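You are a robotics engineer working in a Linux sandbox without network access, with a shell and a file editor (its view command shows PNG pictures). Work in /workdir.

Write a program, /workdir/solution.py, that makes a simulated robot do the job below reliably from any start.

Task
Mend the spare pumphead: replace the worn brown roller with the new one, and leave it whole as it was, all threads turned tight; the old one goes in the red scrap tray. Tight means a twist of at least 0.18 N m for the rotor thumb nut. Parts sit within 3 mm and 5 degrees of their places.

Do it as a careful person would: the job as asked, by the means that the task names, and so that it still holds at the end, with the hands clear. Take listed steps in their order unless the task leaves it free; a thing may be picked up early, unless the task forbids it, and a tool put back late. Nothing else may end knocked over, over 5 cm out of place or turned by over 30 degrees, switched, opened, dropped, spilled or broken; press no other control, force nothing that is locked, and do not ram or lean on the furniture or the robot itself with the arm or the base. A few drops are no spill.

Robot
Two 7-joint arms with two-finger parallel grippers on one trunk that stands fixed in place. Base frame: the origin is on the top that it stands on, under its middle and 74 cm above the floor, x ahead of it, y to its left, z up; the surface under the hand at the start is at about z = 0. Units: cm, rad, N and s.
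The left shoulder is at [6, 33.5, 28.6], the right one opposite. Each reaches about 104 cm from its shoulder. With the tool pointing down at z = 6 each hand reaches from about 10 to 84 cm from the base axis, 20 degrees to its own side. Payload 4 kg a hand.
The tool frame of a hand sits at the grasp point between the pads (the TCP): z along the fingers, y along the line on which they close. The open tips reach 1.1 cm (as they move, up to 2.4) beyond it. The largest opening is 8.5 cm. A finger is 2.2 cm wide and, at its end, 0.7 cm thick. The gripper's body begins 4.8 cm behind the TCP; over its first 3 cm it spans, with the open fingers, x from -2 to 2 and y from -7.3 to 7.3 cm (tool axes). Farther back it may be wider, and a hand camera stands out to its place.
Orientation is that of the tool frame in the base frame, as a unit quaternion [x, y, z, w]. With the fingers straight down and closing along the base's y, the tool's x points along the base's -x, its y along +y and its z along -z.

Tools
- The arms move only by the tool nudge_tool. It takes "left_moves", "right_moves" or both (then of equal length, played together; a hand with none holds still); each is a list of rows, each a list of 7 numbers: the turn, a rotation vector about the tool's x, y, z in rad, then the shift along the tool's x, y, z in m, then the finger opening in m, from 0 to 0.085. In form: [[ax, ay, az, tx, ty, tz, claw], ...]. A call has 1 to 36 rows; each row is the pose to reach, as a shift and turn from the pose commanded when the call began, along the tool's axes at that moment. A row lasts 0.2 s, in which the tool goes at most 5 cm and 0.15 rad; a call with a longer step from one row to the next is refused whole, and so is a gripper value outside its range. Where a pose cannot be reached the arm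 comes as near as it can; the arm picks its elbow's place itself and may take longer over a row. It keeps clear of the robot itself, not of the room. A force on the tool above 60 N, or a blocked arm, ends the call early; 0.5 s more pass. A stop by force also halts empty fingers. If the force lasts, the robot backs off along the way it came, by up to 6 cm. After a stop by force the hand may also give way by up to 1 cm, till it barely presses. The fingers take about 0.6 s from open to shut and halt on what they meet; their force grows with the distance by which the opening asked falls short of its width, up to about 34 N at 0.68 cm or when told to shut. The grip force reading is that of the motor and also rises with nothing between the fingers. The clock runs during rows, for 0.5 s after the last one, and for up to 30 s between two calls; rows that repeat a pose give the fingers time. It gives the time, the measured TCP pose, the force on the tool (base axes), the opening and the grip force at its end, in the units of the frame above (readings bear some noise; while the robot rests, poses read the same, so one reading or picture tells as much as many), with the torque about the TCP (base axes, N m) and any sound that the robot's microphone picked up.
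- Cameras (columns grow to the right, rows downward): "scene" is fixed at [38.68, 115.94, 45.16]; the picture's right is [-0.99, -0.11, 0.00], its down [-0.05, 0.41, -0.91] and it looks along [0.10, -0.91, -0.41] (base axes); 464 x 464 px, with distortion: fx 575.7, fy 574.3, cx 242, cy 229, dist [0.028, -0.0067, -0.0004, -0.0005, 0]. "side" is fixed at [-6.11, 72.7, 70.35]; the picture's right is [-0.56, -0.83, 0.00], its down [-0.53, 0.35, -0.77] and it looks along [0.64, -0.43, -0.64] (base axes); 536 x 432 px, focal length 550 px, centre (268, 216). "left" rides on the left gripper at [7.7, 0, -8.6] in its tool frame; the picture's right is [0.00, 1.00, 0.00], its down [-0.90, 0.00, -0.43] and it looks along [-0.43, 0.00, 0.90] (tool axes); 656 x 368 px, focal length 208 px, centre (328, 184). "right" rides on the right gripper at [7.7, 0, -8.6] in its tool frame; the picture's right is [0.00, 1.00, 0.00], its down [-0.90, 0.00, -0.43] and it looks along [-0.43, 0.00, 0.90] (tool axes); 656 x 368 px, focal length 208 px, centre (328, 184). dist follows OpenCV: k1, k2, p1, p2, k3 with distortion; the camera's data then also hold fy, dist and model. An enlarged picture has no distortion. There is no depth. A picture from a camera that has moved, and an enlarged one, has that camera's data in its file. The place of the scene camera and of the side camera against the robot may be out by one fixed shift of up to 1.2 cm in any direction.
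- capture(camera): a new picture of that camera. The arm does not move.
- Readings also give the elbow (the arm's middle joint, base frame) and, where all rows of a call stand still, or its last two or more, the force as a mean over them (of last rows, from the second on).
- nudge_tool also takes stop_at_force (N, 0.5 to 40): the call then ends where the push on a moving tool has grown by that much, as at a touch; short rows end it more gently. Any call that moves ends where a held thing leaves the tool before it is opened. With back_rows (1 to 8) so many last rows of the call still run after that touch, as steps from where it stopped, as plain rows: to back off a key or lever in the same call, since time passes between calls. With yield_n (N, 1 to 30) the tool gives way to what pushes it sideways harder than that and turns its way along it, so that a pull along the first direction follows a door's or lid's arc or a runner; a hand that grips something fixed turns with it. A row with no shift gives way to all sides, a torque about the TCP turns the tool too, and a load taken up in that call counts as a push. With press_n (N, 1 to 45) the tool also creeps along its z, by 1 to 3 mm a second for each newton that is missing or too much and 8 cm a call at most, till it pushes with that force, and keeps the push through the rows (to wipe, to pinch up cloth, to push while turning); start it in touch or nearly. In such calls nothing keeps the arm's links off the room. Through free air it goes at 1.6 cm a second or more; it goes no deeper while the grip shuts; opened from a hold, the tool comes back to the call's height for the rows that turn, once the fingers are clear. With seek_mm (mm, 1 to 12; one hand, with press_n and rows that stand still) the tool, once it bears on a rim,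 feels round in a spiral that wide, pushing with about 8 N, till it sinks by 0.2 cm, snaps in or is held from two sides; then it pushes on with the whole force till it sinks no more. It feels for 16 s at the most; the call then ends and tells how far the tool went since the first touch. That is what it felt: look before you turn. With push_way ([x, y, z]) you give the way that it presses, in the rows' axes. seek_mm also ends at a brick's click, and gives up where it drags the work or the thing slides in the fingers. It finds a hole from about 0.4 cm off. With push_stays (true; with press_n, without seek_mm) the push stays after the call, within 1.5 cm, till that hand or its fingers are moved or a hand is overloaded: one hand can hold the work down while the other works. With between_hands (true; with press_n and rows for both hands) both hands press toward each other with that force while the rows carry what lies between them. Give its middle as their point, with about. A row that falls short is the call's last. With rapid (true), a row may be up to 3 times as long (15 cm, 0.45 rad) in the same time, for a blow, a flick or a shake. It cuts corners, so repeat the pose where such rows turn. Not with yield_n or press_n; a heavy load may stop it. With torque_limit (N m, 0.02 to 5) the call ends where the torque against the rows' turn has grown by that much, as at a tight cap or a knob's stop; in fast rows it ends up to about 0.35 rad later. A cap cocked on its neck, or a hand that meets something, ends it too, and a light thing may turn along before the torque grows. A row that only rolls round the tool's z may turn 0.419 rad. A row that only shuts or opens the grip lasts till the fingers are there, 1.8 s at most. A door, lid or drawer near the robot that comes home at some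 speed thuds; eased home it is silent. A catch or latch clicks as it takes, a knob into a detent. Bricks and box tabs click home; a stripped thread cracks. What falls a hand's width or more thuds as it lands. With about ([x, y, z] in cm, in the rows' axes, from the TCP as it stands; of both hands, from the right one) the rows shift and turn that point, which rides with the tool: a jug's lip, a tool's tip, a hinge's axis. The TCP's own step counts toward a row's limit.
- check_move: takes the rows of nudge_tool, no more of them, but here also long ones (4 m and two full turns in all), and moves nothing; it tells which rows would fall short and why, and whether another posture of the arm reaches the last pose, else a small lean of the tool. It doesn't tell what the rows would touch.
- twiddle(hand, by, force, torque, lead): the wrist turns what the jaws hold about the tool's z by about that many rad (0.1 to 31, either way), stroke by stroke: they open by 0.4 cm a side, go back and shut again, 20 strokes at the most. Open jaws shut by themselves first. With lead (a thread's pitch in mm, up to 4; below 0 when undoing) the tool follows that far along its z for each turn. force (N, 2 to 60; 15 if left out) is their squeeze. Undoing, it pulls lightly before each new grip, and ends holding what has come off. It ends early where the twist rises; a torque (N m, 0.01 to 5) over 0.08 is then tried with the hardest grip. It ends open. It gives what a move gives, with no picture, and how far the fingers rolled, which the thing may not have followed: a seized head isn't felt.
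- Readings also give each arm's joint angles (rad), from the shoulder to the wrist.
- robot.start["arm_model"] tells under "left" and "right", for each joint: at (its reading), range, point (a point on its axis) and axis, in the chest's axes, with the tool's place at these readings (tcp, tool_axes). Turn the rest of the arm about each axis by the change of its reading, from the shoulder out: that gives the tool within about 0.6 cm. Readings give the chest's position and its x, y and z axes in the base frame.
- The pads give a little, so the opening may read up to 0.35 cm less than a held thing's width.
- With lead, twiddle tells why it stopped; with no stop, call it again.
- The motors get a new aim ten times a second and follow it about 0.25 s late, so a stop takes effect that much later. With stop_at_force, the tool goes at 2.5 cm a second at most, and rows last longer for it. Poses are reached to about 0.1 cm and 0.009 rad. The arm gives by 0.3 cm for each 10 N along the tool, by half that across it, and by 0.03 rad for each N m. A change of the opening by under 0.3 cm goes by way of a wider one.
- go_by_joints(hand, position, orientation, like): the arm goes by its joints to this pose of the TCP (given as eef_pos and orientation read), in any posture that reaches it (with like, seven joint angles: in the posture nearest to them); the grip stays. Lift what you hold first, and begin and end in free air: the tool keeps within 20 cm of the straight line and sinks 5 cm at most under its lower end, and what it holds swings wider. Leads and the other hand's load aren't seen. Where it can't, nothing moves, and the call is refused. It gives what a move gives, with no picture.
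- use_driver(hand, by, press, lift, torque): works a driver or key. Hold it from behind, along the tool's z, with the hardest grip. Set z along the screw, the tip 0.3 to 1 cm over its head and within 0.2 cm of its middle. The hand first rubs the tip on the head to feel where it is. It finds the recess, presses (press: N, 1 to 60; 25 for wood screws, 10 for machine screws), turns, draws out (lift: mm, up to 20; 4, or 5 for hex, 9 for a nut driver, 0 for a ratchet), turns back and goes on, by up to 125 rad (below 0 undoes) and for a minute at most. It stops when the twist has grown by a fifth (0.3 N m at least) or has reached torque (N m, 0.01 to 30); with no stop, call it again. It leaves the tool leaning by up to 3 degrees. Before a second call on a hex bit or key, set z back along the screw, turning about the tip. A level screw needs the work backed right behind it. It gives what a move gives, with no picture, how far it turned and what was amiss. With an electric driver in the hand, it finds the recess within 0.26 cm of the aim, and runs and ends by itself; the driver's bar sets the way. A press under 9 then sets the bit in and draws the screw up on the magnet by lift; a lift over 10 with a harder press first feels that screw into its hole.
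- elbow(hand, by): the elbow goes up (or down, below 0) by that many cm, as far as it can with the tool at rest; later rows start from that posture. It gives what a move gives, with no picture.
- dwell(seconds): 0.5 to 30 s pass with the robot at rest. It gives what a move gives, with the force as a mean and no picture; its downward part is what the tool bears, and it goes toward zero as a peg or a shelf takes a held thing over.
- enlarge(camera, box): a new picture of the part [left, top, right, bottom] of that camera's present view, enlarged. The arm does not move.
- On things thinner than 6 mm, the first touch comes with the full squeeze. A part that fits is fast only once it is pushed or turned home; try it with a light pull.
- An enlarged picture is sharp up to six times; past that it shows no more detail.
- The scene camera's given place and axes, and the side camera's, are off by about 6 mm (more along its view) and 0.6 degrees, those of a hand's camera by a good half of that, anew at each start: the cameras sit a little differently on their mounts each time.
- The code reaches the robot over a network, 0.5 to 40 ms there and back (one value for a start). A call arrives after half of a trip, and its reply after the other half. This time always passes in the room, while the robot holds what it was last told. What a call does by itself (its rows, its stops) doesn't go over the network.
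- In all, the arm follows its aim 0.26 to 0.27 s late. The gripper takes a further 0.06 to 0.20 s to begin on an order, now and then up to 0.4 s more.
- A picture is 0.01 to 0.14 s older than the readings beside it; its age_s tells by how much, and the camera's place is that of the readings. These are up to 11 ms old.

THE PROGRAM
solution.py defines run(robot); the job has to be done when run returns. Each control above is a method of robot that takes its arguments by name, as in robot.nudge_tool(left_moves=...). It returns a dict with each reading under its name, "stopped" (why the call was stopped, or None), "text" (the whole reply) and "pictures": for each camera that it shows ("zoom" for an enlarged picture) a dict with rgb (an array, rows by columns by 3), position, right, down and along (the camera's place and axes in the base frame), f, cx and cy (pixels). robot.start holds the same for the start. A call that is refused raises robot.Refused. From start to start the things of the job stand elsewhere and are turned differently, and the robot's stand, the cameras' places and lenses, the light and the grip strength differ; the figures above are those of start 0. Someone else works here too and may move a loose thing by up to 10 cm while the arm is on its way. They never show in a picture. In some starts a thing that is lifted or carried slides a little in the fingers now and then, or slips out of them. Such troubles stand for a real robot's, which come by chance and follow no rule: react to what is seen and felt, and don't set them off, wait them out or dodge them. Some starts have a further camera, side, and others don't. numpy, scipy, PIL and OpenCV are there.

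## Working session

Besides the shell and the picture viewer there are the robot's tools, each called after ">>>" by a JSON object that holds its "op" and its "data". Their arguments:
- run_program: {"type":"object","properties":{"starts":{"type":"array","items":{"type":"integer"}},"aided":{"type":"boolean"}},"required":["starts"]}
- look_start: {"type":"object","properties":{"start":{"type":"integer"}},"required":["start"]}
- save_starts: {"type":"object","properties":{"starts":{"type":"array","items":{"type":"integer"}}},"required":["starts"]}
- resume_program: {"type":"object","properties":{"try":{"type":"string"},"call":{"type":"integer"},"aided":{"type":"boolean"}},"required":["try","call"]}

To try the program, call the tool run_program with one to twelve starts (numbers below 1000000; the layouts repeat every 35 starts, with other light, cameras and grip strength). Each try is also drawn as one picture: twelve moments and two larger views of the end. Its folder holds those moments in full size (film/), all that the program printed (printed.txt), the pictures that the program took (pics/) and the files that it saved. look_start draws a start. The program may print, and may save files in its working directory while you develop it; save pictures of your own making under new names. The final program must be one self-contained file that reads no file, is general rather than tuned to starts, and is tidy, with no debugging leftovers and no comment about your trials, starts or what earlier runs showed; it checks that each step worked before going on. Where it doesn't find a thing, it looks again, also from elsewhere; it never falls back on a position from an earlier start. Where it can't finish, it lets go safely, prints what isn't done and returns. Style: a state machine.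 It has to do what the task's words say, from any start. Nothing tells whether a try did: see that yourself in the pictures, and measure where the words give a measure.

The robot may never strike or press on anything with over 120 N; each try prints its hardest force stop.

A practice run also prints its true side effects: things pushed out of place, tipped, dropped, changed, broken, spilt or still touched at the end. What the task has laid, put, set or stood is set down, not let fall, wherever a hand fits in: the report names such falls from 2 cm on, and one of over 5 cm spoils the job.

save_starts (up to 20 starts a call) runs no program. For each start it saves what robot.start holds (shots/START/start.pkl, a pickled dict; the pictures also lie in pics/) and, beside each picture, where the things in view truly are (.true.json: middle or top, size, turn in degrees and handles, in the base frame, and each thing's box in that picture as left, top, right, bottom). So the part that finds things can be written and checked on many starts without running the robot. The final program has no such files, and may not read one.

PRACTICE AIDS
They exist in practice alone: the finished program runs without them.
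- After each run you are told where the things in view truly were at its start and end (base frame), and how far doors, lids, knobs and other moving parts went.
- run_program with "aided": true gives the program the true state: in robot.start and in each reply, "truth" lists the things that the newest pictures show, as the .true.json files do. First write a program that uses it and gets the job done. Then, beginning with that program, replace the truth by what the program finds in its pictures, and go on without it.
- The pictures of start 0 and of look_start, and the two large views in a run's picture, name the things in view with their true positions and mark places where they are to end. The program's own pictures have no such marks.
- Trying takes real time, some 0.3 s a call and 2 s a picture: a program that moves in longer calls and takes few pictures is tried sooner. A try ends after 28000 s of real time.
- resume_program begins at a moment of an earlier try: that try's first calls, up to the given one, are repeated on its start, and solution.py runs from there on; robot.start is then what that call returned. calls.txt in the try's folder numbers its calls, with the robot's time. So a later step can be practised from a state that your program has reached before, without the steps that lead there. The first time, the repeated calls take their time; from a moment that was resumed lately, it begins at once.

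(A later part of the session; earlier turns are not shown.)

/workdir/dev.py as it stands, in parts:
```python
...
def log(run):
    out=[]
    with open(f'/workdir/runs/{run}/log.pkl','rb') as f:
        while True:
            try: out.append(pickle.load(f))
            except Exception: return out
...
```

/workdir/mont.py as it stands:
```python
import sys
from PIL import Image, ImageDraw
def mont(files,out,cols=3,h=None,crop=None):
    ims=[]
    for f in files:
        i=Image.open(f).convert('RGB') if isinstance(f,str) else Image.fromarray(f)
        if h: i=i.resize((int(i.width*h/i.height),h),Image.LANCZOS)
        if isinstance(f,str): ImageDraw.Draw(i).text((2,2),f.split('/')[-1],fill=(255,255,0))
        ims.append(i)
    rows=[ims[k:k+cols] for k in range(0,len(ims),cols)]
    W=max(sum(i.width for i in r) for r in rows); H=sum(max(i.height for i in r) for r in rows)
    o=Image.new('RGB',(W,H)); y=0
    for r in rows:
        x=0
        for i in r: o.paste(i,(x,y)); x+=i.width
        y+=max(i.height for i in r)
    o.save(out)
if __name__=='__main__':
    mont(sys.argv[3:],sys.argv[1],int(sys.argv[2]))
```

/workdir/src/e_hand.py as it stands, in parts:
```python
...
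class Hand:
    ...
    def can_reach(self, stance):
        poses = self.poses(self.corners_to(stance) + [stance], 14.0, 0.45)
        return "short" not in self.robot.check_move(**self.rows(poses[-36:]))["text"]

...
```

>>> {"op": "run_program", "data": {"starts": [93,87,98,55,99,100,101,102,103,104,105,106], "aided": true}}

```text
start 93: the program ran to its end; ended at 874 s after 390 calls; force stops 0; side effects: none; picture: runs/024_start93/film.png
truly, at the start (base frame, cm): spare pumphead middle [30.7, 32.7, 4.2], turned -119.0 degrees; new roller middle [11.9, 21.5, 1.6], turned 15.0 degrees; white roller middle [30.7, 30.6, 4.7], turned -119.0 degrees; white roller middle [32.5, 33.7, 4.7], turned -119.0 degrees; rotor disc middle [30.7, 32.7, 6.3], turned -119.0 degrees; brass collar middle [30.7, 32.7, 7.2], turned -119.0 degrees; rotor thumb nut middle [30.7, 32.7, 8.6], turned -119.0 degrees; clear rotor cover middle [30.7, 32.7, 7.6], turned -119.0 degrees; worn brown roller middle [28.9, 33.7, 4.7], turned -119.0 degrees; red scrap tray top [40.3, 47.3, 0.4], turned -104.0 degrees; red scrap tray middle [40.3, 47.3, 1.4], turned -104.0 degrees; green spares tray middle [10.3, 18.1, 0.6], turned -164.0 degrees
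truly, at the end (base frame, cm): spare pumphead middle [30.6, 32.7, 4.2], turned -119.0 degrees; new roller middle [28.7, 33.7, 4.7], turned 26.0 degrees; white roller middle [30.6, 30.6, 4.7], turned -118.0 degrees; white roller middle [32.4, 33.8, 4.7], turned -119.0 degrees; rotor disc middle [30.6, 32.7, 6.3], turned -118.0 degrees; brass collar middle [30.6, 32.7, 7.2], turned -119.0 degrees; rotor thumb nut middle [30.6, 32.7, 8.6], turned 164.0 degrees; clear rotor cover middle [30.6, 32.7, 7.6], turned -119.0 degrees; worn brown roller middle [40.0, 47.0, 1.6], turned -104.0 degrees; red scrap tray top [40.3, 47.3, 0.4], turned -104.0 degrees
cover: set aside
thumb nut: set aside
collar: set aside
disc: set aside
worn roller: put in the scrap tray
set_aside: the right hand did not get to its place (stopped in row 13 (right hand): the held thing left the tool; the commanded pose is now the measured one)
new roller: mounted
bring: the left hand did not get to its place (stopped in row 5 (left hand): the held thing left the tool; the commanded pose is now the measured one)
bring: the left hand did not get to its place (stopped in row 7 (left hand): the held thing left the tool; the commanded pose is now the measured one)
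bring: the left hand did not get to its place (stopped in row 10 (left hand): the held thing left the tool; the commanded pose is now the measured one)
disc: mounted
collar: mounted
thumb nut: mounted
cover: mounted
The pumphead is mended.
real 1464 cpu 118

start 87: the program ran to its end; ended at 649 s after 242 calls; force stops 0; side effects: none; picture: runs/024_start87/film.png
truly, at the start (base frame, cm): spare pumphead middle [43.1, -33.5, 4.2], turned 126.0 degrees; new roller middle [36.1, -3.7, 1.2], turned 25.0 degrees; white roller middle [41.1, -32.6, 4.7], turned 126.0 degrees; white roller middle [43.3, -35.6, 4.7], turned 126.0 degrees; rotor disc middle [43.1, -33.5, 6.3], turned 126.0 degrees; brass collar middle [43.1, -33.5, 7.2], turned 126.0 degrees; rotor thumb nut middle [43.1, -33.5, 8.6], turned 126.0 degrees; clear rotor cover middle [43.1, -33.5, 7.6], turned 126.0 degrees; worn brown roller middle [44.8, -32.2, 4.7], turned 126.0 degrees; red scrap tray top [55.9, -45.3, 0.4], turned 156.0 degrees; red scrap tray middle [55.9, -45.3, 1.4], turned 156.0 degrees; green spares tray middle [27.7, -12.9, 0.6], turned 128.0 degrees
truly, at the end (base frame, cm): spare pumphead middle [43.1, -33.5, 4.2], turned 126.0 degrees; new roller middle [44.8, -32.2, 4.7], turned -12.0 degrees; white roller middle [41.2, -32.6, 4.7], turned 126.0 degrees; white roller middle [43.3, -35.5, 4.7], turned 126.0 degrees; rotor disc middle [43.1, -33.4, 6.3], turned 126.0 degrees; brass collar middle [43.1, -33.5, 7.2], turned 126.0 degrees; rotor thumb nut middle [43.1, -33.5, 8.6], turned -145.0 degrees; clear rotor cover middle [43.1, -33.5, 7.6], turned 124.0 degrees; worn brown roller middle [55.5, -45.2, 1.6], turned 111.0 degrees;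 red scrap tray top [55.9, -45.3, 0.4], turned 156.0 degrees
cover: set aside
thumb nut: set aside
collar: set aside
disc: set aside
worn roller: put in the scrap tray
new roller: mounted
disc: mounted
collar: mounted
thumb nut: mounted
cover: mounted
The pumphead is mended.
real 1215 cpu 24

start 98: the program ran to its end; ended at 659 s after 241 calls; force stops 0; side effects: none; picture: runs/024_start98/film.png
truly, at the start (base frame, cm): spare pumphead middle [38.9, -27.0, 4.2], turned 119.0 degrees; new roller middle [53.9, -31.7, 1.2], turned -92.0 degrees; white roller middle [37.1, -26.0, 4.7], turned 119.0 degrees; white roller middle [38.9, -29.1, 4.7], turned 119.0 degrees; rotor disc middle [38.9, -27.0, 6.3], turned 119.0 degrees; brass collar middle [38.9, -27.0, 7.2], turned 119.0 degrees; rotor thumb nut middle [38.9, -27.0, 8.6], turned 119.0 degrees; clear rotor cover middle [38.9, -27.0, 7.6], turned 119.0 degrees; worn brown roller middle [40.7, -26.0, 4.7], turned 119.0 degrees; red scrap tray top [59.0, -43.0, 0.4], turned 136.0 degrees; green spares tray middle [32.2, -8.8, 0.6], turned 143.0 degrees; red scrap tray middle [59.0, -43.0, 1.4], turned 136.0 degrees
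truly, at the end (base frame, cm): spare pumphead middle [38.9, -27.0, 4.2], turned 119.0 degrees; new roller middle [40.7, -26.0, 4.7], turned -136.0 degrees; white roller middle [37.1, -26.0, 4.7], turned 119.0 degrees; white roller middle [38.8, -29.1, 4.7], turned 119.0 degrees; rotor disc middle [38.9, -27.1, 6.3], turned 119.0 degrees; brass collar middle [38.9, -27.1, 7.2], turned 127.0 degrees; rotor thumb nut middle [38.9, -27.0, 8.6], turned 177.0 degrees; clear rotor cover middle [38.9, -27.0, 7.6], turned 119.0 degrees; worn brown roller middle [58.6, -42.9, 1.6], turned 104.0 degrees; red scrap tray top [59.0, -43.0, 0.4], turned 136.0 degrees
cover: set aside
thumb nut: set aside
collar: set aside
disc: set aside
worn roller: put in the scrap tray
new roller: mounted
disc: mounted
collar: mounted
thumb nut: mounted
cover: mounted
The pumphead is mended.
real 1200 cpu 25

start 55: the program ran to its end; ended at 674 s after 268 calls; force stops 0; side effects: none; picture: runs/024_start55/film.png
truly, at the start (base frame, cm): spare pumphead middle [21.7, 2.8, 4.2], turned 78.0 degrees; new roller middle [20.6, 26.4, 1.2], turned -89.0 degrees; white roller middle [21.1, 4.8, 4.7], turned 78.0 degrees; white roller middle [20.3, 1.2, 4.7], turned 78.0 degrees; rotor disc middle [21.7, 2.8, 6.3], turned 78.0 degrees; brass collar middle [21.7, 2.8, 7.2], turned 78.0 degrees; rotor thumb nut middle [21.7, 2.8, 8.6], turned 78.0 degrees; clear rotor cover middle [21.7, 2.8, 7.6], turned 78.0 degrees; worn brown roller middle [23.8, 2.3, 4.7], turned 78.0 degrees; red scrap tray top [26.9, -28.9, 0.4], turned 117.0 degrees; green spares tray middle [30.8, 19.6, 0.6], turned 91.0 degrees; red scrap tray middle [26.9, -28.9, 1.4], turned 117.0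 degrees
truly, at the end (base frame, cm): spare pumphead middle [21.7, 2.8, 4.2], turned 78.0 degrees; new roller middle [23.7, 2.3, 4.7], turned -86.0 degrees; white roller middle [21.1, 4.8, 4.7], turned 78.0 degrees; white roller middle [20.3, 1.2, 4.7], turned 78.0 degrees; rotor disc middle [21.7, 2.8, 6.3], turned 78.0 degrees; brass collar middle [21.7, 2.8, 7.2], turned 78.0 degrees; rotor thumb nut middle [21.7, 2.8, 8.6], turned 76.0 degrees; clear rotor cover middle [21.7, 2.8, 7.6], turned 78.0 degrees; worn brown roller middle [26.9, -28.7, 1.6], turned 63.0 degrees; red scrap tray top [26.9, -28.9, 0.4], turned 117.0 degrees
cover: set aside
thumb nut: set aside
collar: set aside
disc: set aside
worn roller: put in the scrap tray
new roller: mounted
disc: mounted
collar: mounted
thumb nut: mounted
cover: mounted
The pumphead is mended.
real 1297 cpu 26

start 99: the program ran to its end; ended at 674 s after 254 calls; force stops 0; side effects: none; picture: runs/024_start99/film.png
truly, at the start (base frame, cm): spare pumphead middle [20.5, -4.3, 4.2], turned 20.0 degrees; new roller middle [41.9, 4.4, 1.2], turned -3.0 degrees; white roller middle [21.9, -2.7, 4.7], turned 20.0 degrees; white roller middle [18.4, -4.0, 4.7], turned 20.0 degrees; rotor disc middle [20.5, -4.3, 6.3], turned 20.0 degrees; brass collar middle [20.5, -4.3, 7.2], turned 20.0 degrees; rotor thumb nut middle [20.5, -4.3, 8.6], turned 20.0 degrees; clear rotor cover middle [20.5, -4.3, 7.6], turned 20.0 degrees; worn brown roller middle [21.2, -6.3, 4.7], turned 20.0 degrees; red scrap tray top [28.1, -25.9, 0.4], turned 79.0 degrees; red scrap tray middle [28.1, -25.9, 1.4], turned 79.0 degrees; green spares tray middle [30.6, 11.7, 0.6], turned 76.0 degrees
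truly, at the end (base frame, cm): spare pumphead middle [20.5, -4.4, 4.2], turned 21.0 degrees; new roller middle [21.3, -6.3, 4.7], turned -26.0 degrees; white roller middle [21.9, -2.7, 4.7], turned 20.0 degrees; white roller middle [18.5, -4.0, 4.7], turned 20.0 degrees; rotor disc middle [20.5, -4.3, 6.3], turned 20.0 degrees; brass collar middle [20.5, -4.3, 7.2], turned 20.0 degrees; rotor thumb nut middle [20.5, -4.4, 8.6], turned 74.0 degrees; clear rotor cover middle [20.5, -4.4, 7.6], turned 21.0 degrees; worn brown roller middle [28.0, -25.7, 1.6], turned 20.0 degrees; red scrap tray top [28.1, -25.9, 0.4], turned 79.0 degrees
cover: set aside
thumb nut: set aside
collar: set aside
disc: set aside
worn roller: put in the scrap tray
new roller: mounted
disc: mounted
collar: mounted
thumb nut: mounted
cover: mounted
The pumphead is mended.
real 1247 cpu 25

start 100: the program ran to its end; ended at 759 s after 410 calls; force stops 0; side effects: none; picture: runs/024_start100/film.png
truly, at the start (base frame, cm): spare pumphead middle [38.2, -9.5, 4.2], turned 78.0 degrees; new roller middle [11.8, -3.4, 1.2], turned 48.0 degrees; white roller middle [37.6, -7.5, 4.7], turned 78.0 degrees; white roller middle [36.8, -11.1, 4.7], turned 78.0 degrees; rotor disc middle [38.2, -9.5, 6.3], turned 78.0 degrees; brass collar middle [38.2, -9.5, 7.2], turned 78.0 degrees; rotor thumb nut middle [38.2, -9.5, 8.6], turned 78.0 degrees; clear rotor cover middle [38.2, -9.5, 7.6], turned 78.0 degrees; worn brown roller middle [40.2, -10.0, 4.7], turned 78.0 degrees; red scrap tray top [46.4, -32.1, 0.4], turned 133.0 degrees; red scrap tray middle [46.4, -32.1, 1.4], turned 133.0 degrees
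truly, at the end (base frame, cm): spare pumphead middle [38.2, -9.5, 4.2], turned 78.0 degrees; new roller middle [40.2, -10.0, 4.7], turned 4.0 degrees; white roller middle [37.5, -7.5, 4.7], turned 78.0 degrees; white roller middle [36.7, -11.1, 4.7], turned 78.0 degrees; rotor disc middle [38.2, -9.6, 6.3], turned 78.0 degrees; brass collar middle [38.1, -9.5, 7.2], turned 145.0 degrees; rotor thumb nut middle [38.2, -9.5, 8.6], turned 123.0 degrees; clear rotor cover middle [38.2, -9.5, 7.6], turned 78.0 degrees; worn brown roller middle [46.2, -32.2, 1.6], turned 32.0 degrees; red scrap tray top [46.4, -32.1, 0.4], turned 133.0 degrees
cover: set aside
thumb nut: set aside
set_aside: the collar is not in the fingers
collar: set aside
disc: set aside
worn roller: put in the scrap tray
new roller: mounted
disc: mounted
bring: the right hand did not get to its place (stopped in row 7 (right hand): the held thing left the tool; the commanded pose is now the measured one)
set_aside: the hand finds no way to the place of the collar
set_aside: the hand finds no way to the place of the collar
set_aside: the hand finds no way to the place of the collar
set_aside: the hand finds no way to the place of the collar
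set_aside: the hand finds no way to the place of the collar
collar: mounted
thumb nut: mounted
cover: mounted
The pumphead is mended.
real 1358 cpu 31

start 101: the program ran to its end; ended at 662 s after 243 calls; force stops 0; side effects: none; picture: runs/024_start101/film.png
truly, at the start (base frame, cm): spare pumphead middle [44.0, -20.8, 4.2], turned 144.0 degrees; new roller middle [32.1, -25.4, 1.2], turned -12.0 degrees; white roller middle [41.9, -20.6, 4.7], turned 144.0 degrees; white roller middle [44.8, -22.7, 4.7], turned 144.0 degrees; rotor disc middle [44.0, -20.8, 6.3], turned 144.0 degrees; brass collar middle [44.0, -20.8, 7.2], turned 144.0 degrees; rotor thumb nut middle [44.0, -20.8, 8.6], turned 144.0 degrees; clear rotor cover middle [44.0, -20.8, 7.6], turned 144.0 degrees; worn brown roller middle [45.2, -19.1, 4.7], turned 144.0 degrees; red scrap tray top [51.4, -37.6, 0.4], turned 164.0 degrees; red scrap tray middle [51.4, -37.6, 1.4], turned 164.0 degrees; green spares tray middle [25.2, -2.4, 0.6], turned 136.0 degrees
truly, at the end (base frame, cm): spare pumphead middle [43.9, -20.7, 4.2], turned 144.0 degrees; new roller middle [45.1, -19.0, 4.7], turned -3.0 degrees; white roller middle [41.8, -20.5, 4.7], turned 144.0 degrees; white roller middle [44.8, -22.6, 4.7], turned 144.0 degrees; rotor disc middle [43.9, -20.7, 6.3], turned 144.0 degrees; brass collar middle [43.9, -20.7, 7.2], turned 144.0 degrees; rotor thumb nut middle [43.9, -20.7, 8.6], turned 169.0 degrees; clear rotor cover middle [43.9, -20.7, 7.6], turned 144.0 degrees; worn brown roller middle [50.9, -37.5, 1.6], turned 114.0 degrees; red scrap tray top [51.4, -37.6, 0.4], turned 164.0 degrees
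cover: set aside
thumb nut: set aside
collar: set aside
disc: set aside
worn roller: put in the scrap tray
new roller: mounted
disc: mounted
collar: mounted
thumb nut: mounted
cover: mounted
The pumphead is mended.
real 1263 cpu 24

start 102: the program ran to its end; ended at 649 s after 240 calls; force stops 0; side effects: none; picture: runs/024_start102/film.png
truly, at the start (base frame, cm): spare pumphead middle [39.0, -31.9, 4.2], turned 143.0 degrees; new roller middle [37.1, -15.8, 1.2], turned 171.0 degrees; white roller middle [36.9, -31.7, 4.7], turned 143.0 degrees; white roller middle [39.8, -33.9, 4.7], turned 143.0 degrees; rotor disc middle [39.0, -31.9, 6.3], turned 143.0 degrees; brass collar middle [39.0, -31.9, 7.2], turned 143.0 degrees; rotor thumb nut middle [39.0, -31.9, 8.6], turned 143.0 degrees; clear rotor cover middle [39.0, -31.9, 7.6], turned 143.0 degrees; worn brown roller middle [40.2, -30.3, 4.7], turned 143.0 degrees; red scrap tray top [56.6, -43.2, 0.4], turned 166.0 degrees; green spares tray middle [29.7, -9.7, 0.6], turned 135.0 degrees; red scrap tray middle [56.6, -43.2, 1.4], turned 166.0 degrees
truly, at the end (base frame, cm): spare pumphead middle [39.0, -32.0, 4.2], turned 143.0 degrees; new roller middle [40.3, -30.3, 4.7], turned 89.0 degrees; white roller middle [36.9, -31.7, 4.7], turned 143.0 degrees; white roller middle [39.8, -33.9, 4.7], turned 143.0 degrees; rotor disc middle [39.0, -32.0, 6.3], turned 143.0 degrees; brass collar middle [39.0, -32.0, 7.2], turned 143.0 degrees; rotor thumb nut middle [39.0, -32.0, 8.6], turned -137.0 degrees; clear rotor cover middle [39.0, -32.0, 7.6], turned 144.0 degrees; worn brown roller middle [56.3, -43.1, 1.6], turned 128.0 degrees; red scrap tray top [56.6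, -43.2, 0.4], turned 166.0 degrees
cover: set aside
thumb nut: set aside
collar: set aside
disc: set aside
worn roller: put in the scrap tray
new roller: mounted
disc: mounted
collar: mounted
thumb nut: mounted
cover: mounted
The pumphead is mended.
real 1205 cpu 23

start 103: the program ran to its end; ended at 695 s after 272 calls; force stops 0; side effects: none; picture: runs/024_start103/film.png
truly, at the start (base frame, cm): spare pumphead middle [39.3, -10.3, 4.2], turned 97.0 degrees; new roller middle [17.8, -4.5, 1.2], turned 44.0 degrees; white roller middle [38.1, -8.7, 4.7], turned 97.0 degrees; white roller middle [38.5, -12.3, 4.7], turned 97.0 degrees; rotor disc middle [39.3, -10.3, 6.3], turned 97.0 degrees; brass collar middle [39.3, -10.3, 7.2], turned 97.0 degrees; rotor thumb nut middle [39.3, -10.3, 8.6], turned 97.0 degrees; clear rotor cover middle [39.3, -10.3, 7.6], turned 97.0 degrees; worn brown roller middle [41.4, -10.1, 4.7], turned 97.0 degrees; red scrap tray top [47.1, -28.6, 0.4], turned 154.0 degrees; red scrap tray middle [47.1, -28.6, 1.4], turned 154.0 degrees
truly, at the end (base frame, cm): spare pumphead middle [39.4, -10.4, 4.2], turned 97.0 degrees; new roller middle [41.5, -10.2, 4.7], turned 5.0 degrees; white roller middle [38.1, -8.7, 4.7], turned 97.0 degrees; white roller middle [38.5, -12.3, 4.7], turned 97.0 degrees; rotor disc middle [39.3, -10.3, 6.3], turned -143.0 degrees; brass collar middle [39.3, -10.4, 7.2], turned 96.0 degrees; rotor thumb nut middle [39.3, -10.4, 8.6], turned -177.0 degrees; clear rotor cover middle [39.4, -10.4, 7.6], turned 97.0 degrees; worn brown roller middle [46.8, -28.7, 1.6], turned 67.0 degrees; red scrap tray top [47.1, -28.6, 0.4], turned 154.0 degrees
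cover: set aside
thumb nut: set aside
collar: set aside
disc: set aside
worn roller: put in the scrap tray
new roller: mounted
disc: mounted
collar: mounted
thumb nut: mounted
cover: mounted
The pumphead is mended.
real 1307 cpu 27

start 104: the program ran to its end; ended at 686 s after 269 calls; force stops 0; side effects: none; picture: runs/024_start104/film.png
truly, at the start (base frame, cm): spare pumphead middle [35.1, -8.4, 4.2], turned 85.0 degrees; new roller middle [13.1, -4.1, 1.2], turned 166.0 degrees; white roller middle [34.2, -6.5, 4.7], turned 85.0 degrees; white roller middle [33.9, -10.1, 4.7], turned 85.0 degrees; rotor disc middle [35.1, -8.4, 6.3], turned 85.0 degrees; brass collar middle [35.1, -8.4, 7.2], turned 85.0 degrees; rotor thumb nut middle [35.1, -8.4, 8.6], turned 85.0 degrees; clear rotor cover middle [35.1, -8.4, 7.6], turned 85.0 degrees; worn brown roller middle [37.2, -8.6, 4.7], turned 85.0 degrees; red scrap tray top [49.7, -29.2, 0.4], turned 144.0 degrees; red scrap tray middle [49.7, -29.2, 1.4], turned 144.0 degrees
truly, at the end (base frame, cm): spare pumphead middle [35.2, -8.4, 4.2], turned 85.0 degrees; new roller middle [37.3, -8.5, 4.7], turned 113.0 degrees; white roller middle [34.3, -6.4, 4.7], turned 85.0 degrees; white roller middle [34.0, -10.1, 4.7], turned 85.0 degrees; rotor disc middle [35.2, -8.4, 6.3], turned 85.0 degrees; brass collar middle [35.2, -8.4, 7.2], turned 86.0 degrees; rotor thumb nut middle [35.2, -8.4, 8.6], turned 129.0 degrees; clear rotor cover middle [35.2, -8.4, 7.6], turned 85.0 degrees; worn brown roller middle [49.4, -29.0, 1.6], turned 54.0 degrees; red scrap tray top [49.7, -29.2, 0.4], turned 144.0 degrees
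cover: set aside
thumb nut: set aside
collar: set aside
disc: set aside
worn roller: put in the scrap tray
new roller: mounted
disc: mounted
collar: mounted
thumb nut: mounted
cover: mounted
The pumphead is mended.
real 1272 cpu 28

start 105: the program ran to its end; ended at 647 s after 231 calls; force stops 0; side effects: none; picture: runs/024_start105/film.png
truly, at the start (base frame, cm): spare pumphead middle [43.0, 36.7, 4.2], turned -175.0 degrees; new roller middle [36.0, 21.8, 1.2], turned 67.0 degrees; white roller middle [41.3, 35.5, 4.7], turned -175.0 degrees; white roller middle [44.9, 35.8, 4.7], turned -175.0 degrees; rotor disc middle [43.0, 36.7, 6.3], turned -175.0 degrees; brass collar middle [43.0, 36.7, 7.2], turned -175.0 degrees; rotor thumb nut middle [43.0, 36.7, 8.6], turned -175.0 degrees; clear rotor cover middle [43.0, 36.7, 7.6], turned -175.0 degrees; worn brown roller middle [42.9, 38.8, 4.7], turned -175.0 degrees; red scrap tray top [61.9, 60.6, 0.4], turned -157.0 degrees; red scrap tray middle [61.9, 60.6, 1.4], turned -157.0 degrees; green spares tray middle [24.4, 30.9, 0.6], turned -137.0 degrees
truly, at the end (base frame, cm): spare pumphead middle [43.1, 36.7, 4.2], turned -175.0 degrees; new roller middle [42.9, 38.8, 4.7], turned 103.0 degrees; white roller middle [41.3, 35.5, 4.7], turned -175.0 degrees; white roller middle [45.0, 35.8, 4.7], turned -175.0 degrees; rotor disc middle [43.1, 36.7, 6.3], turned -175.0 degrees; brass collar middle [43.1, 36.7, 7.2], turned -175.0 degrees; rotor thumb nut middle [43.1, 36.7, 8.6], turned -143.0 degrees; clear rotor cover middle [43.1, 36.7, 7.6], turned -175.0 degrees; worn brown roller middle [61.7, 60.4, 1.6], turned -160.0 degrees; red scrap tray top [61.9,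 60.6, 0.4], turned -157.0 degrees
cover: set aside
thumb nut: set aside
collar: set aside
disc: set aside
worn roller: put in the scrap tray
new roller: mounted
disc: mounted
collar: mounted
thumb nut: mounted
cover: mounted
The pumphead is mended.
real 1208 cpu 25

start 106: the program ran to its end; ended at 678 s after 274 calls; force stops 0; side effects: none; picture: runs/024_start106/film.png
truly, at the start (base frame, cm): spare pumphead middle [30.5, 34.2, 4.2], turned -172.0 degrees; new roller middle [23.8, 45.4, 1.2], turned 15.0 degrees; white roller middle [28.9, 32.9, 4.7], turned -172.0 degrees; white roller middle [32.5, 33.4, 4.7], turned -172.0 degrees; rotor disc middle [30.5, 34.2, 6.3], turned -172.0 degrees; brass collar middle [30.5, 34.2, 7.2], turned -172.0 degrees; rotor thumb nut middle [30.5, 34.2, 8.6], turned -172.0 degrees; clear rotor cover middle [30.5, 34.2, 7.6], turned -172.0 degrees; worn brown roller middle [30.2, 36.3, 4.7], turned -172.0 degrees; red scrap tray top [44.5, 62.6, 0.4], turned -160.0 degrees; green spares tray middle [15.4, 17.9, 0.6], turned -116.0 degrees; red scrap tray middle [44.5, 62.6, 1.4], turned -160.0 degrees
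truly, at the end (base frame, cm): spare pumphead middle [30.5, 34.2, 4.2], turned -172.0 degrees; new roller middle [30.2, 36.2, 4.7], turned -22.0 degrees; white roller middle [28.9, 32.8, 4.7], turned -172.0 degrees; white roller middle [32.5, 33.3, 4.7], turned -172.0 degrees; rotor disc middle [30.5, 34.1, 6.3], turned -172.0 degrees; brass collar middle [30.6, 34.1, 7.2], turned -172.0 degrees; rotor thumb nut middle [30.5, 34.2, 8.6], turned 64.0 degrees; clear rotor cover middle [30.5, 34.2, 7.6], turned -172.0 degrees; worn brown roller middle [44.4, 62.3, 1.6], turned -141.0 degrees; red scrap tray top [44.5, 62.6, 0.4], turned -160.0 degrees
cover: set aside
thumb nut: set aside
collar: set aside
disc: set aside
worn roller: put in the scrap tray
new roller: mounted
disc: mounted
collar: mounted
thumb nut: mounted
cover: mounted
The pumphead is mended.
real 1223 cpu 27
```

```bash
cd /workdir && grep -n "" runs/024_start100/notes.txt | awk -F: '$1>0' | sed -n '/== bring collar/,$p' | cut -c1-230 | head -120
```

```text
129: 204  453.5 == bring collar right
130: 205  453.5    choose right [38.15 -9.56  9.21  2.93  0.  ] polar [39.8  -0.84] of 24
131: 206  455.4   nudge_tool {} [34.51, -2.35, 10.02] F [1.8, -0.4, -0.7] w 0.00 j7 -0.99   stopped in row 7 (right hand): the held thing left the tool
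132: 206  455.4 !! Trouble('the right hand did not get to its place (stopped in row 7 (right hand): the held thing left the tool; the commanded pose is now the measured one)')
133: 206  455.4 == recover collar right
134: 208  459.5 == hunt collar right
135: 210  460.9    judge cover [21.42 -5.18 -0.    0.    0.    0.31] 0.23
136: 210  460.9    judge cover [21.42 -5.18 -0.    0.    0.    0.31] 0.23
137: 210  460.9    judge cover [15.04  1.17  4.75  1.36  0.79  0.31] 0.00
138: 214  462.7    judge collar [30.7   4.92  0.    0.    0.   -0.08] 0.38
139: 214  462.7    judge collar [31.16  5.8   1.08  1.38 -0.74 -0.08] 0.88
140: 214  462.7 == found collar right [30.88  5.27  1.08] tilt 89.87 true [31.0, 5.3, 1.1] tilt 90
141: 214  462.7 == reach_loose collar right
142: 215  462.7    choose right [31.46  6.36  2.71  4.22 -0.78] polar [46.89  0.08] of 134
143: 217  466.9    judge collar [31.12  5.84  1.08  1.38 -0.73 -0.08] 0.99
144: 221  470.6    judge collar [31.11  5.79  1.09  1.34 -0.71 -0.08] 0.98
145: 227  477.3 == lift collar right
146: 228  478.5 == bring collar right
147: 228  478.5 == set_aside collar right
148: 240  478.5 !! Trouble('the hand finds no way to the place of the collar')
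149: 240  478.5 == recover collar right
150: 241  480.1 == lift collar right
151: 242  480.9 == bring collar right
152: 242  480.9 == set_aside collar right
153: 256  480.9 !! Trouble('the hand finds no way to the place of the collar')
154: 256  480.9 == recover collar right
155: 257  482.6 == lift collar right
156: 258  483.3 == bring collar right
157: 258  483.3 == set_aside collar right
158: 274  483.3 !! Trouble('the hand finds no way to the place of the collar')
159: 274  483.3 == recover collar right
160: 275  485.1 == lift collar right
161: 276  485.8 == set_aside collar right
162: 293  485.8 !! Trouble('the hand finds no way to the place of the collar')
163: 293  485.8 == recover collar right
164: 294  487.6 == lift collar right
165: 295  488.4 == set_aside collar right
166: 313  488.4 !! Trouble('the hand finds no way to the place of the collar')
167: 313  488.4 == recover collar right
168: 314  490.2 == lift collar right
169: 315  491.0 == set_aside collar right
170: 316  491.0    choose right [26.55  7.14  2.07  6.05  0.78] polar [45.1   1.81] of 24
171: 322  499.2   elbow {'by': 15} [27.91, 6.98, 6.13] F [0.4, -0.2, 0.0] w 2.14 j7 1.90   
172: 324  501.4   elbow {'by': 15} [27.06, 6.93, 5.69] F [0.6, -0.1, -0.3] w 2.14 j7 2.30   
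173: 326  503.4   elbow {'by': 15} [26.49, 7.16, 5.68] F [0.0, -0.4, -1.5] w 2.14 j7 2.47   
174: 328  507.0   nudge_tool {'stop_at_force': 3} [26.48, 7.29, 2.48] F [0.3, -0.9, -0.1] w 2.14 j7 2.49   stopped in row 7 (right hand): touch
175: 330  510.7 == inspect collar right
176: 331  510.7    judge collar [24.9   7.66  0.    0.    0.    0.94] 0.99
177: 331  510.7    judge collar [25.31  9.8   1.1   1.64 -0.46  0.94] 0.13
178: 331  510.7 == found collar right [24.9   7.66  0.6 ] tilt 0.00 true [25.0, 7.7, 0.6] tilt 0
179: 331  510.7 == reach_loose collar right
180: 332  510.7    choose right [24.9   7.66  2.65  6.18  0.  ] polar [44.85  1.9 ] of 380
181: 334  513.5   elbow {'by': 15} [26.49, 7.14, 16.2] F [-0.4, 0.0, 0.1] w 3.71 j7 2.35   
182: 338  516.8    judge collar [24.78  7.75  0.    0.    0.    0.94] 0.84
183: 341  519.6    judge collar [24.89  7.69 -0.    0.    0.    0.94] 0.89
184: 345  524.6 == lift collar right
185: 346  525.8 == bring collar right
186: 347  525.8    choose right [38.03 -9.44  9.24  5.03 -0.01] polar [39.78  1.25] of 24
187: 349  528.7    head [-0.05 -0.07  0.    0.    0.   -0.  ]
188: 350  528.7    judge collar [ 0.21 -0.07 -2.65  0.    0.01  1.05] 1.00
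189: 350  528.7    judge collar [ 0.27 -0.07 -2.73  0.    0.01  1.05] 1.00
190: 350  528.7    judge collar [ 0.27 -0.07 -2.74  0.    0.01  1.05] 1.00
191: 350  528.7    judge collar [ 0.25 -0.07 -2.72  0.    0.03  1.05] 1.00
192: 350  528.7    hold [ 0.21 -0.07 -2.65  0.    0.01  1.05] w 2.15
193: 353  531.8 == push_home collar right
194: 354  535.5   nudge_tool {'stop_at_force': 3} [38.11, -9.4, 10.2] F [0.8, 0.0, 1.0] w 2.15 j7 1.46   stopped in row 16 (right hand): touch
195: 355  538.0   nudge_tool {'press_n': 8, 'seek_mm': 3} [38.1, -9.35, 9.2] F [-0.5, 1.3, 1.3] w 2.15 j7 1.46   stopped in row 4 (right hand): it sank and bears again, or is held from two sides
196: 358  541.5    judge collar [37.98 -9.57  6.69  0.    0.   -0.21] 0.89
197: 358  541.5    seated True
198: 358  541.5 == reach_loose thumb nut right
199: 359  541.5    choose right [ 50.37 -18.02   2.7    4.72   0.  ] polar [46.85  1.25] of 410
200: 361  544.0    judge thumb nut [ 50.34 -18.01  -0.     0.     0.    -2.35] 0.90
201: 364  546.9    judge thumb nut [ 50.32 -18.03  -0.     0.     0.    -2.35] 0.88
202: 367  551.4 == lift thumb nut right
203: 368  552.5 == bring thumb nut right
204: 369  552.5    choose right [38.16 -9.6  10.58  5.77  0.  ] polar [39.79  2.  ] of 3
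205: 371  555.2    head [-0.06 -0.06  0.    0.    0.   -0.  ]
206: 372  555.2    judge thumb nut [-0.12 -0.03 -2.78  0.    0.   -0.79] 0.96
207: 372  555.2    judge thumb nut [-0.14 -0.03 -2.76  0.    0.   -0.79] 0.96
208: 372  555.2    judge thumb nut [-0.14 -0.03 -2.76  0.    0.   -0.79] 0.96
209: 372  555.2    judge thumb nut [-0.17 -0.03 -2.74  0.    0.02 -0.79] 0.97
210: 372  555.2    hold [-0.12 -0.03 -2.78  0.    0.   -0.79] w 2.59
211: 376  559.1 == start_thread thumb nut right
212: 377  560.8   nudge_tool {'stop_at_force': 3} [38.2, -9.63, 11.24] F [1.2, 0.2, -1.1] w 2.59 j7 2.07   stopped in row 6 (right hand): touch
213: 378  568.5   nudge_tool {'press_n': 4, 'torque_limit': 0.15} [38.21, -9.47, 11.01] F [1.1, 1.0, 4.2] w 2.59 j7 -1.63   
214: 379  570.5   nudge_tool {'stop_at_force': 4} [38.21, -9.47, 11.01] F [3.4, 1.8, -0.3] w 2.59 j7 -1.64   stopped in row 7 (right hand): touch
215: 380  571.7 == tighten thumb nut right
216: 384  645.5   twiddle {'by': 31, 'lead': 1.0, 'force': 25, 'torque': 0.26} [38.09, -9.54, 10.67] F [0.7, 0.6, 0.2] w 3.84 j7 -3.06 17.63  
217: 387  727.8   twiddle {'by': 31, 'lead': 1.0, 'force': 25, 'torque': 0.26} [38.19, -9.53, 10.46] F [0.1, -1.0, 0.2] w 3.80 j7 -1.11 16.06  the twist at the wrist rose to the torque asked for
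218: 389  730.2    judge thumb nut [38.05 -9.52  7.79  0.    0.   -0.21] 0.94
219: 389  730.2    seated True
220: 389  730.2 == reach_loose cover right
221: 390  730.2    choose right [21.41 -5.13  9.7   2.93  0.  ] polar [31.86 -1.28] of 432
222: 392  732.6    judge cover [21.37 -5.17 -0.    0.    0.    0.31] 0.87
223: 394  733.9    judge cover [21.39 -5.17 -0.    0.    0.    0.31] 0.87
224: 397  738.3 == lift cover right
225: 398  739.5 == bring cover right
226: 399  739.5    choose right [38.17 -9.63 12.67  2.41 -0.  ] polar [39.77 -1.36] of 24
227: 401  742.1    head [-0.08  0.    0.    0.    0.   -0.  ]
228: 402  742.1    judge cover [ 0.04 -0.03 -9.66  0.    0.   -2.62] 0.70
229: 402  742.1    judge cover [ 0.02 -0.02 -9.62  0.    0.   -2.62] 0.78
230: 402  742.1    judge cover [ 0.02 -0.02 -9.62  0.    0.   -2.62] 0.78
231: 402  742.1    judge cover [ 0.03 -0.02 -9.61  0.    0.   -2.62] 0.80
232: 402  742.1    hold [ 0.03 -0.02 -9.61  0.    0.   -2.62] w 2.76
233: 406  748.0 == push_home cover right
234: 407  751.4   nudge_tool {'stop_at_force': 3} [38.18, -9.54, 12.65] F [2.4, 2.3, -3.1] w 2.76 j7 -1.13  snap stopped in row 14 (right hand): touch
235: 410  755.3    judge cover [38.01 -9.46  2.98  0.    0.   -0.21] 0.90
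236: 410  755.3    seated True
237: 410  755.3 == finish  right
```

View /workdir/runs/024_start100/film.png

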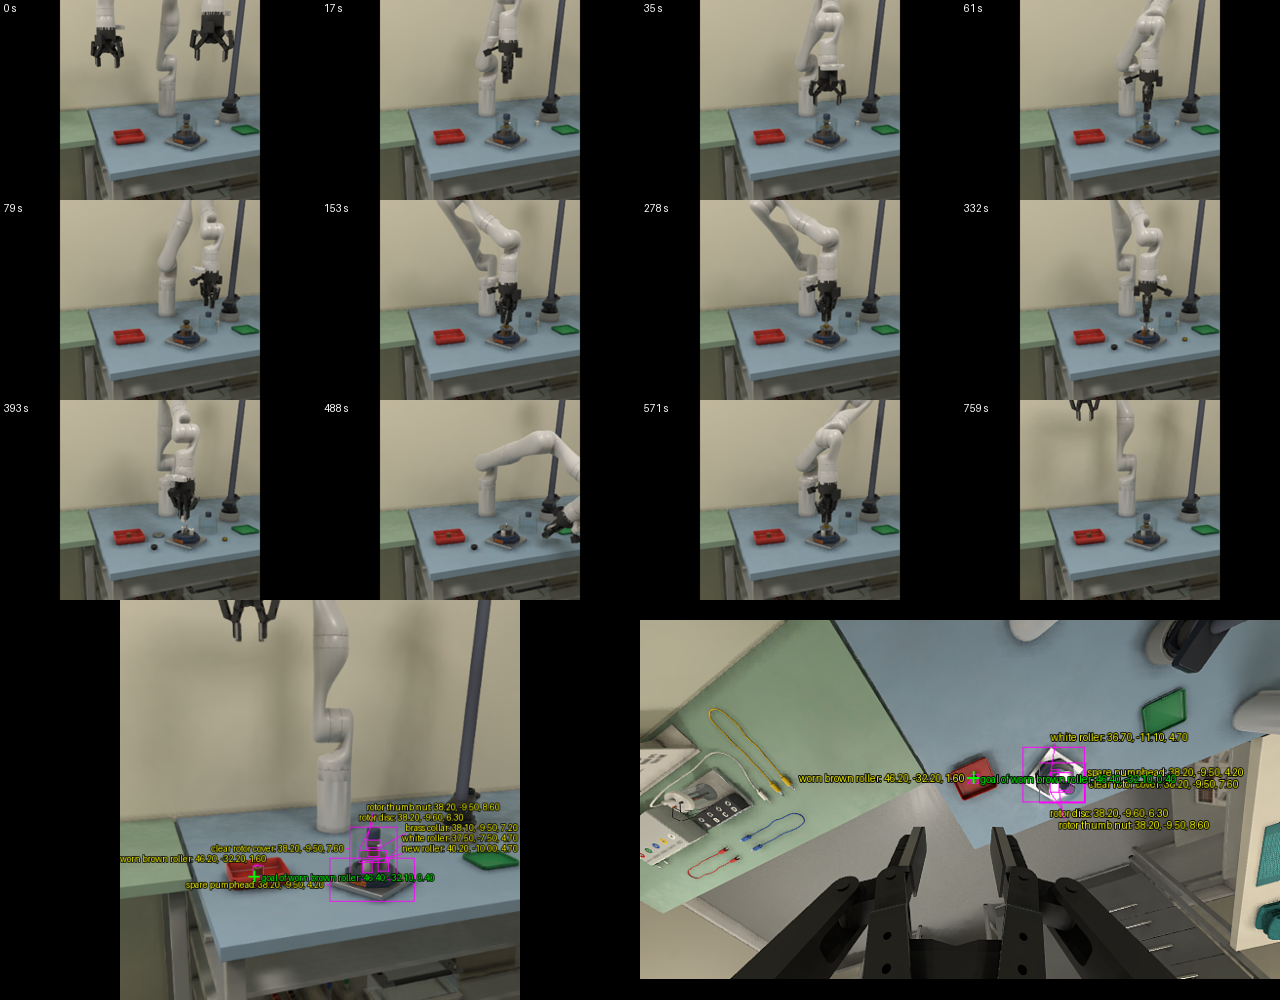

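```bash
cd /workdir && cat dev.py | head -40; python - <<'E'
from dev import *
L=log('024_start100')
for i in list(range(213,243))+list(range(308,330)):
    n,kw,r=L[i]
    if n=='check_move':
        print(i,len(kw['right_moves']),np.round(kw['right_moves'][-1],2),r['text'][:420].replace('\n',' | '))
    else: print(i,n,r.get('right_eef_pos'),r.get('right_joint angles'),r.get('right_elbow'))
E
```

```text
import pickle, glob, numpy as np, cv2, sys, types, time
from mont import mont
def build(parts='abcdefgh'):
    return ''.join(open(f).read() for f in sorted(glob.glob('/workdir/src/*.py')) if f.split('/')[-1][0] in parts)
def handof(r, side, trim=np.zeros(6), cast=np.zeros(2)):
    if side+'_eef_pos' not in r:
        c=list(r['pictures'].values())[0]; M=np.array([[0,1,0],[-.9026,0,-.4305],[-.4305,0,.9026]]).T
        R=np.array([c[k] for k in('right','down','along')]).T@M.T
        return types.SimpleNamespace(place=np.array(c['position'])-R@[7.7,0,-8.6],axes=R@TOOL_AXES,opening=8.5,trim=trim,cast=cast,mounts=[[-7.68,0,8.55]])
    return types.SimpleNamespace(place=np.array(r[side+'_eef_pos'],float), axes=Rotation.from_quat(r[side+'_orientation']).as_matrix()@TOOL_AXES, opening=r[side+'_gripper_width'], trim=trim, cast=cast,mounts=[[-7.68,0,8.55]])
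def rgb_of(view): return np.clip(np.exp(view.level)-12+.5,0,255).astype(np.uint8)
def draw(view, outline, pose, posts=(), k=2, crop=True, im=None, col=(255,0,255), text=None):
    if im is None: im=cv2.resize(rgb_of(view),None,fx=k,fy=k,interpolation=cv2.INTER_CUBIC)
    p,n=visible_outline(view,outline,pose,posts)
    for u,v in view.project(placed(p,pose)):
        cv2.circle(im,(int(((u+.5)*k-.5)*8),int(((v+.5)*k-.5)*8)),10,col,-1,cv2.LINE_AA,3)
    if crop: h,w=im.shape[:2]; im=im[:,(w-h)//2:(w+h)//2].copy()
    if text: cv2.putText(im,text,(4,26),0,0.9,(255,255,0),2)
    return im
def tru(r,name):
    for t in r.get('truth',[]):
        if t['name']==name and 'centre' in t: return t
exec(build())
np.set_printoptions(suppress=True, precision=3, linewidth=170)
def log(run):
    out=[]
    with open(f'/workdir/runs/{run}/log.pkl','rb') as f:
        while True:
            try: out.append(pickle.load(f))
            except Exception: return out
def dec(p): return dict(p, rgb=cv2.imdecode(p['rgb'], cv2.IMREAD_UNCHANGED))
213 enlarge None None None
214 5 [-0.45 -0.69 -1.09 -0.03 -0.08  0.22  0.08] every row is in reach
215 nudge_tool [31.45, 6.15, 16.23] [1.004, 1.11, -0.024, 0.737, 0.051, 2.051, 0.035] [26.59, -1.55, 47.11]
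216 enlarge None None None
217 nudge_tool [31.44, 6.18, 5.78] [1.004, 1.251, -0.03, 0.773, 0.056, 1.885, 0.033] [27.86, 0.38, 41.86]
218 nudge_tool [31.43, 6.34, 5.83] [1.009, 1.255, -0.03, 0.764, 0.059, 1.89, 0.038] [27.84, 0.6, 42.0]
219 nudge_tool [31.4, 6.51, 5.72] [1.014, 1.271, -0.028, 0.738, 0.063, 1.913, 0.042] [27.58, 0.38, 40.89]
220 enlarge None None None
221 nudge_tool [31.4, 6.5, 5.74] [1.014, 1.271, -0.028, 0.738, 0.063, 1.913, 0.042] [27.58, 0.82, 41.04]
222 nudge_tool [31.44, 6.42, 5.84] [1.012, 1.267, -0.028, 0.742, 0.063, 1.911, 0.042] [27.68, 0.64, 41.19]
223 nudge_tool [31.45, 6.41, 5.75] [1.012, 1.269, -0.028, 0.742, 0.063, 1.909, 0.042] [27.63, 0.72, 40.6]
224 nudge_tool [31.33, 6.29, 2.8] [1.012, 1.311, -0.028, 0.744, 0.063, 1.868, 0.04] [28.02, 1.22, 39.51]
225 nudge_tool [31.33, 6.3, 2.72] [1.012, 1.311, -0.028, 0.745, 0.063, 1.864, 0.04] [28.02, 1.22, 39.51]
226 nudge_tool [31.44, 6.36, 2.72] [1.012, 1.314, -0.028, 0.738, 0.065, 1.868, 0.042] [27.88, 1.09, 39.11]
227 nudge_tool [31.51, 6.41, 3.68] [1.012, 1.3, -0.028, 0.737, 0.065, 1.883, 0.042] [28.07, 1.34, 39.8]
228 7 [ 0.    1.31 -1.43 -0.16  0.2   0.18  0.  ] right hand would fall short: row 1 (row 1: joint 6 at its end (1 is at the shoulder); short by 0.9 cm and 0.017 rad; another posture of the arm reaches the last pose)
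229 8 [-0.    1.07  1.98 -0.15  0.17  0.17  0.  ] right hand would fall short: row 1 (row 1: joint 6 at its end (1 is at the shoulder); short by 0.9 cm and 0.017 rad; another posture of the arm reaches the last pose)
230 7 [ 0.    1.4  -1.15 -0.16  0.2   0.18  0.  ] right hand would fall short: row 1 (row 1: joint 6 at its end (1 is at the shoulder); short by 0.9 cm and 0.017 rad; another posture of the arm reaches the last pose)
231 7 [ 0.    1.2  -1.71 -0.16  0.2   0.18  0.  ] right hand would fall short: row 1 (row 1: joint 6 at its end (1 is at the shoulder); short by 0.9 cm and 0.017 rad; another posture of the arm reaches the last pose)
232 6 [ 0.    1.47 -0.87 -0.16  0.19  0.18  0.  ] right hand would fall short: row 1 (row 1: joint 6 at its end (1 is at the shoulder); short by 0.9 cm and 0.017 rad; another posture of the arm reaches the last pose)
233 6 [ 0.    1.52 -0.58 -0.17  0.19  0.19  0.  ] right hand would fall short: row 1 (row 1: joint 6 at its end (1 is at the shoulder); short by 0.9 cm and 0.017 rad; another posture of the arm reaches the last pose)
234 6 [ 0.    1.55 -0.29 -0.17  0.19  0.19  0.  ] right hand would fall short: row 1 (row 1: joint 6 at its end (1 is at the shoulder); short by 0.9 cm and 0.017 rad; another posture of the arm reaches the last pose)
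235 8 [-0.    0.91  2.24 -0.15  0.17  0.17  0.  ] right hand would fall short: row 1 (row 1: joint 6 at its end (1 is at the shoulder); short by 0.9 cm and 0.017 rad; another posture of the arm reaches the last pose)
236 9 [-0.    0.72  2.49 -0.15  0.17  0.17  0.  ] right hand would fall short: row 1 (row 1: joint 6 at its end (1 is at the shoulder); short by 0.9 cm and 0.017 rad; another posture of the arm reaches the last pose)
237 10 [-0.    0.    3.14 -0.15  0.18  0.16  0.  ] right hand would fall short: row 1 (row 1: joint 6 at its end (1 is at the shoulder); short by 0.9 cm and 0.017 rad; another posture of the arm reaches the last pose)
238 9 [-0.    0.51  2.72 -0.15  0.18  0.17  0.  ] right hand would fall short: row 1 (row 1: joint 6 at its end (1 is at the shoulder); short by 0.9 cm and 0.017 rad; another posture of the arm reaches the last pose)
239 10 [-0.    0.27  2.94 -0.15  0.18  0.17  0.  ] right hand would fall short: row 1 (row 1: joint 6 at its end (1 is at the shoulder); short by 0.9 cm and 0.017 rad; another posture of the arm reaches the last pose)
240 nudge_tool [31.51, 6.41, 3.66] [1.012, 1.302, -0.028, 0.737, 0.065, 1.883, 0.042] [28.07, 1.34, 39.8]
241 nudge_tool [31.49, 6.33, 3.92] [1.011, 1.295, -0.028, 0.742, 0.065, 1.883, 0.042] [27.89, 1.27, 39.86]
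242 9 [-0.    0.72  2.49 -0.03 -0.    0.05  0.  ] right hand would fall short: row 1 (row 1: joint 6 at its end (1 is at the shoulder); short by 0.9 cm and 0.017 rad; another posture of the arm reaches the last pose)
308 8 [-0.    0.91  2.24 -0.04  0.24  0.08  0.  ] right hand would fall short: row 1 (row 1: joint 6 at its end (1 is at the shoulder); short by 0.8 cm and 0.017 rad; another posture of the arm reaches the last pose)
309 7 [-0.    1.4   1.15 -0.05  0.24  0.09  0.  ] right hand would fall short: row 1 (row 1: joint 6 at its end (1 is at the shoulder); short by 0.8 cm and 0.017 rad; another posture of the arm reaches the last pose)
310 6 [-0.    1.47  0.87 -0.05  0.24  0.09  0.  ] right hand would fall short: row 1 (row 1: joint 6 at its end (1 is at the shoulder); short by 0.8 cm and 0.017 rad; another posture of the arm reaches the last pose)
311 7 [-0.    1.2   1.71 -0.05  0.23  0.08  0.  ] right hand would fall short: row 1 (row 1: joint 6 at its end (1 is at the shoulder); short by 0.8 cm and 0.017 rad; another posture of the arm reaches the last pose)
312 7 [-0.    1.31  1.43 -0.05  0.23  0.09  0.  ] right hand would fall short: row 1 (row 1: joint 6 at its end (1 is at the shoulder); short by 0.8 cm and 0.017 rad; another posture of the arm reaches the last pose)
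313 nudge_tool [31.4, 6.3, 4.84] [1.012, 1.279, -0.03, 0.75, 0.065, 1.892, 0.042] [27.93, 1.09, 40.67]
314 nudge_tool [31.4, 6.29, 5.14] [1.012, 1.274, -0.03, 0.75, 0.065, 1.895, 0.042] [28.02, 0.92, 40.89]
315 8 [ 0.    1.07 -1.98  0.01 -0.05  0.03  0.  ] every row is in reach
316 nudge_tool [30.81, 6.39, 6.18] [1.056, 1.087, -0.056, 1.042, 0.15, 1.618, 0.133] [24.64, -0.76, 47.92]
317 nudge_tool [30.01, 6.51, 6.52] [1.058, 0.874, -0.124, 1.403, 0.258, 1.222, 0.272] [22.52, -5.3, 55.61]
318 nudge_tool [29.33, 6.61, 6.46] [0.939, 0.728, -0.239, 1.693, 0.321, 0.848, 0.497] [22.82, -10.77, 59.86]
319 nudge_tool [28.6, 6.88, 6.5] [0.672, 0.7, -0.456, 1.84, 0.305, 0.62, 0.871] [27.3, -16.49, 61.06]
320 nudge_tool [27.9, 7.02, 6.14] [0.347, 0.848, -0.745, 1.829, 0.284, 0.623, 1.302] [35.81, -23.17, 56.56]
321 elbow [27.91, 6.98, 6.13] [0.672, 0.71, -0.222, 1.845, -0.38, 0.641, 1.895] [27.97, -16.22, 60.56]
322 nudge_tool [27.07, 6.92, 5.69] [0.48, 0.885, -0.375, 1.679, -0.361, 0.89, 2.229] [35.23, -18.34, 55.45]
323 elbow [27.06, 6.93, 5.69] [0.538, 0.867, -0.281, 1.682, -0.449, 0.913, 2.3] [33.64, -16.98, 56.23]
324 nudge_tool [26.52, 7.13, 5.68] [0.524, 1.009, -0.312, 1.477, -0.394, 1.18, 2.403] [37.21, -15.74, 51.32]
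325 elbow [26.49, 7.16, 5.68] [0.585, 0.991, -0.204, 1.48, -0.48, 1.208, 2.471] [35.65, -14.37, 51.78]
326 nudge_tool [26.42, 7.26, 3.2] [0.583, 1.04, -0.209, 1.478, -0.476, 1.168, 2.489] [36.43, -13.55, 49.93]
327 nudge_tool [26.48, 7.29, 2.48] [0.583, 1.054, -0.211, 1.473, -0.473, 1.159, 2.492] [36.82, -13.26, 49.58]
328 nudge_tool [26.48, 7.29, 2.48] [0.583, 1.054, -0.211, 1.473, -0.473, 1.159, 2.492] [36.82, -13.26, 49.58]
329 nudge_tool [26.4, 7.19, 6.51] [0.574, 0.977, -0.225, 1.484, -0.466, 1.211, 2.45] [35.58, -14.67, 52.09]
```

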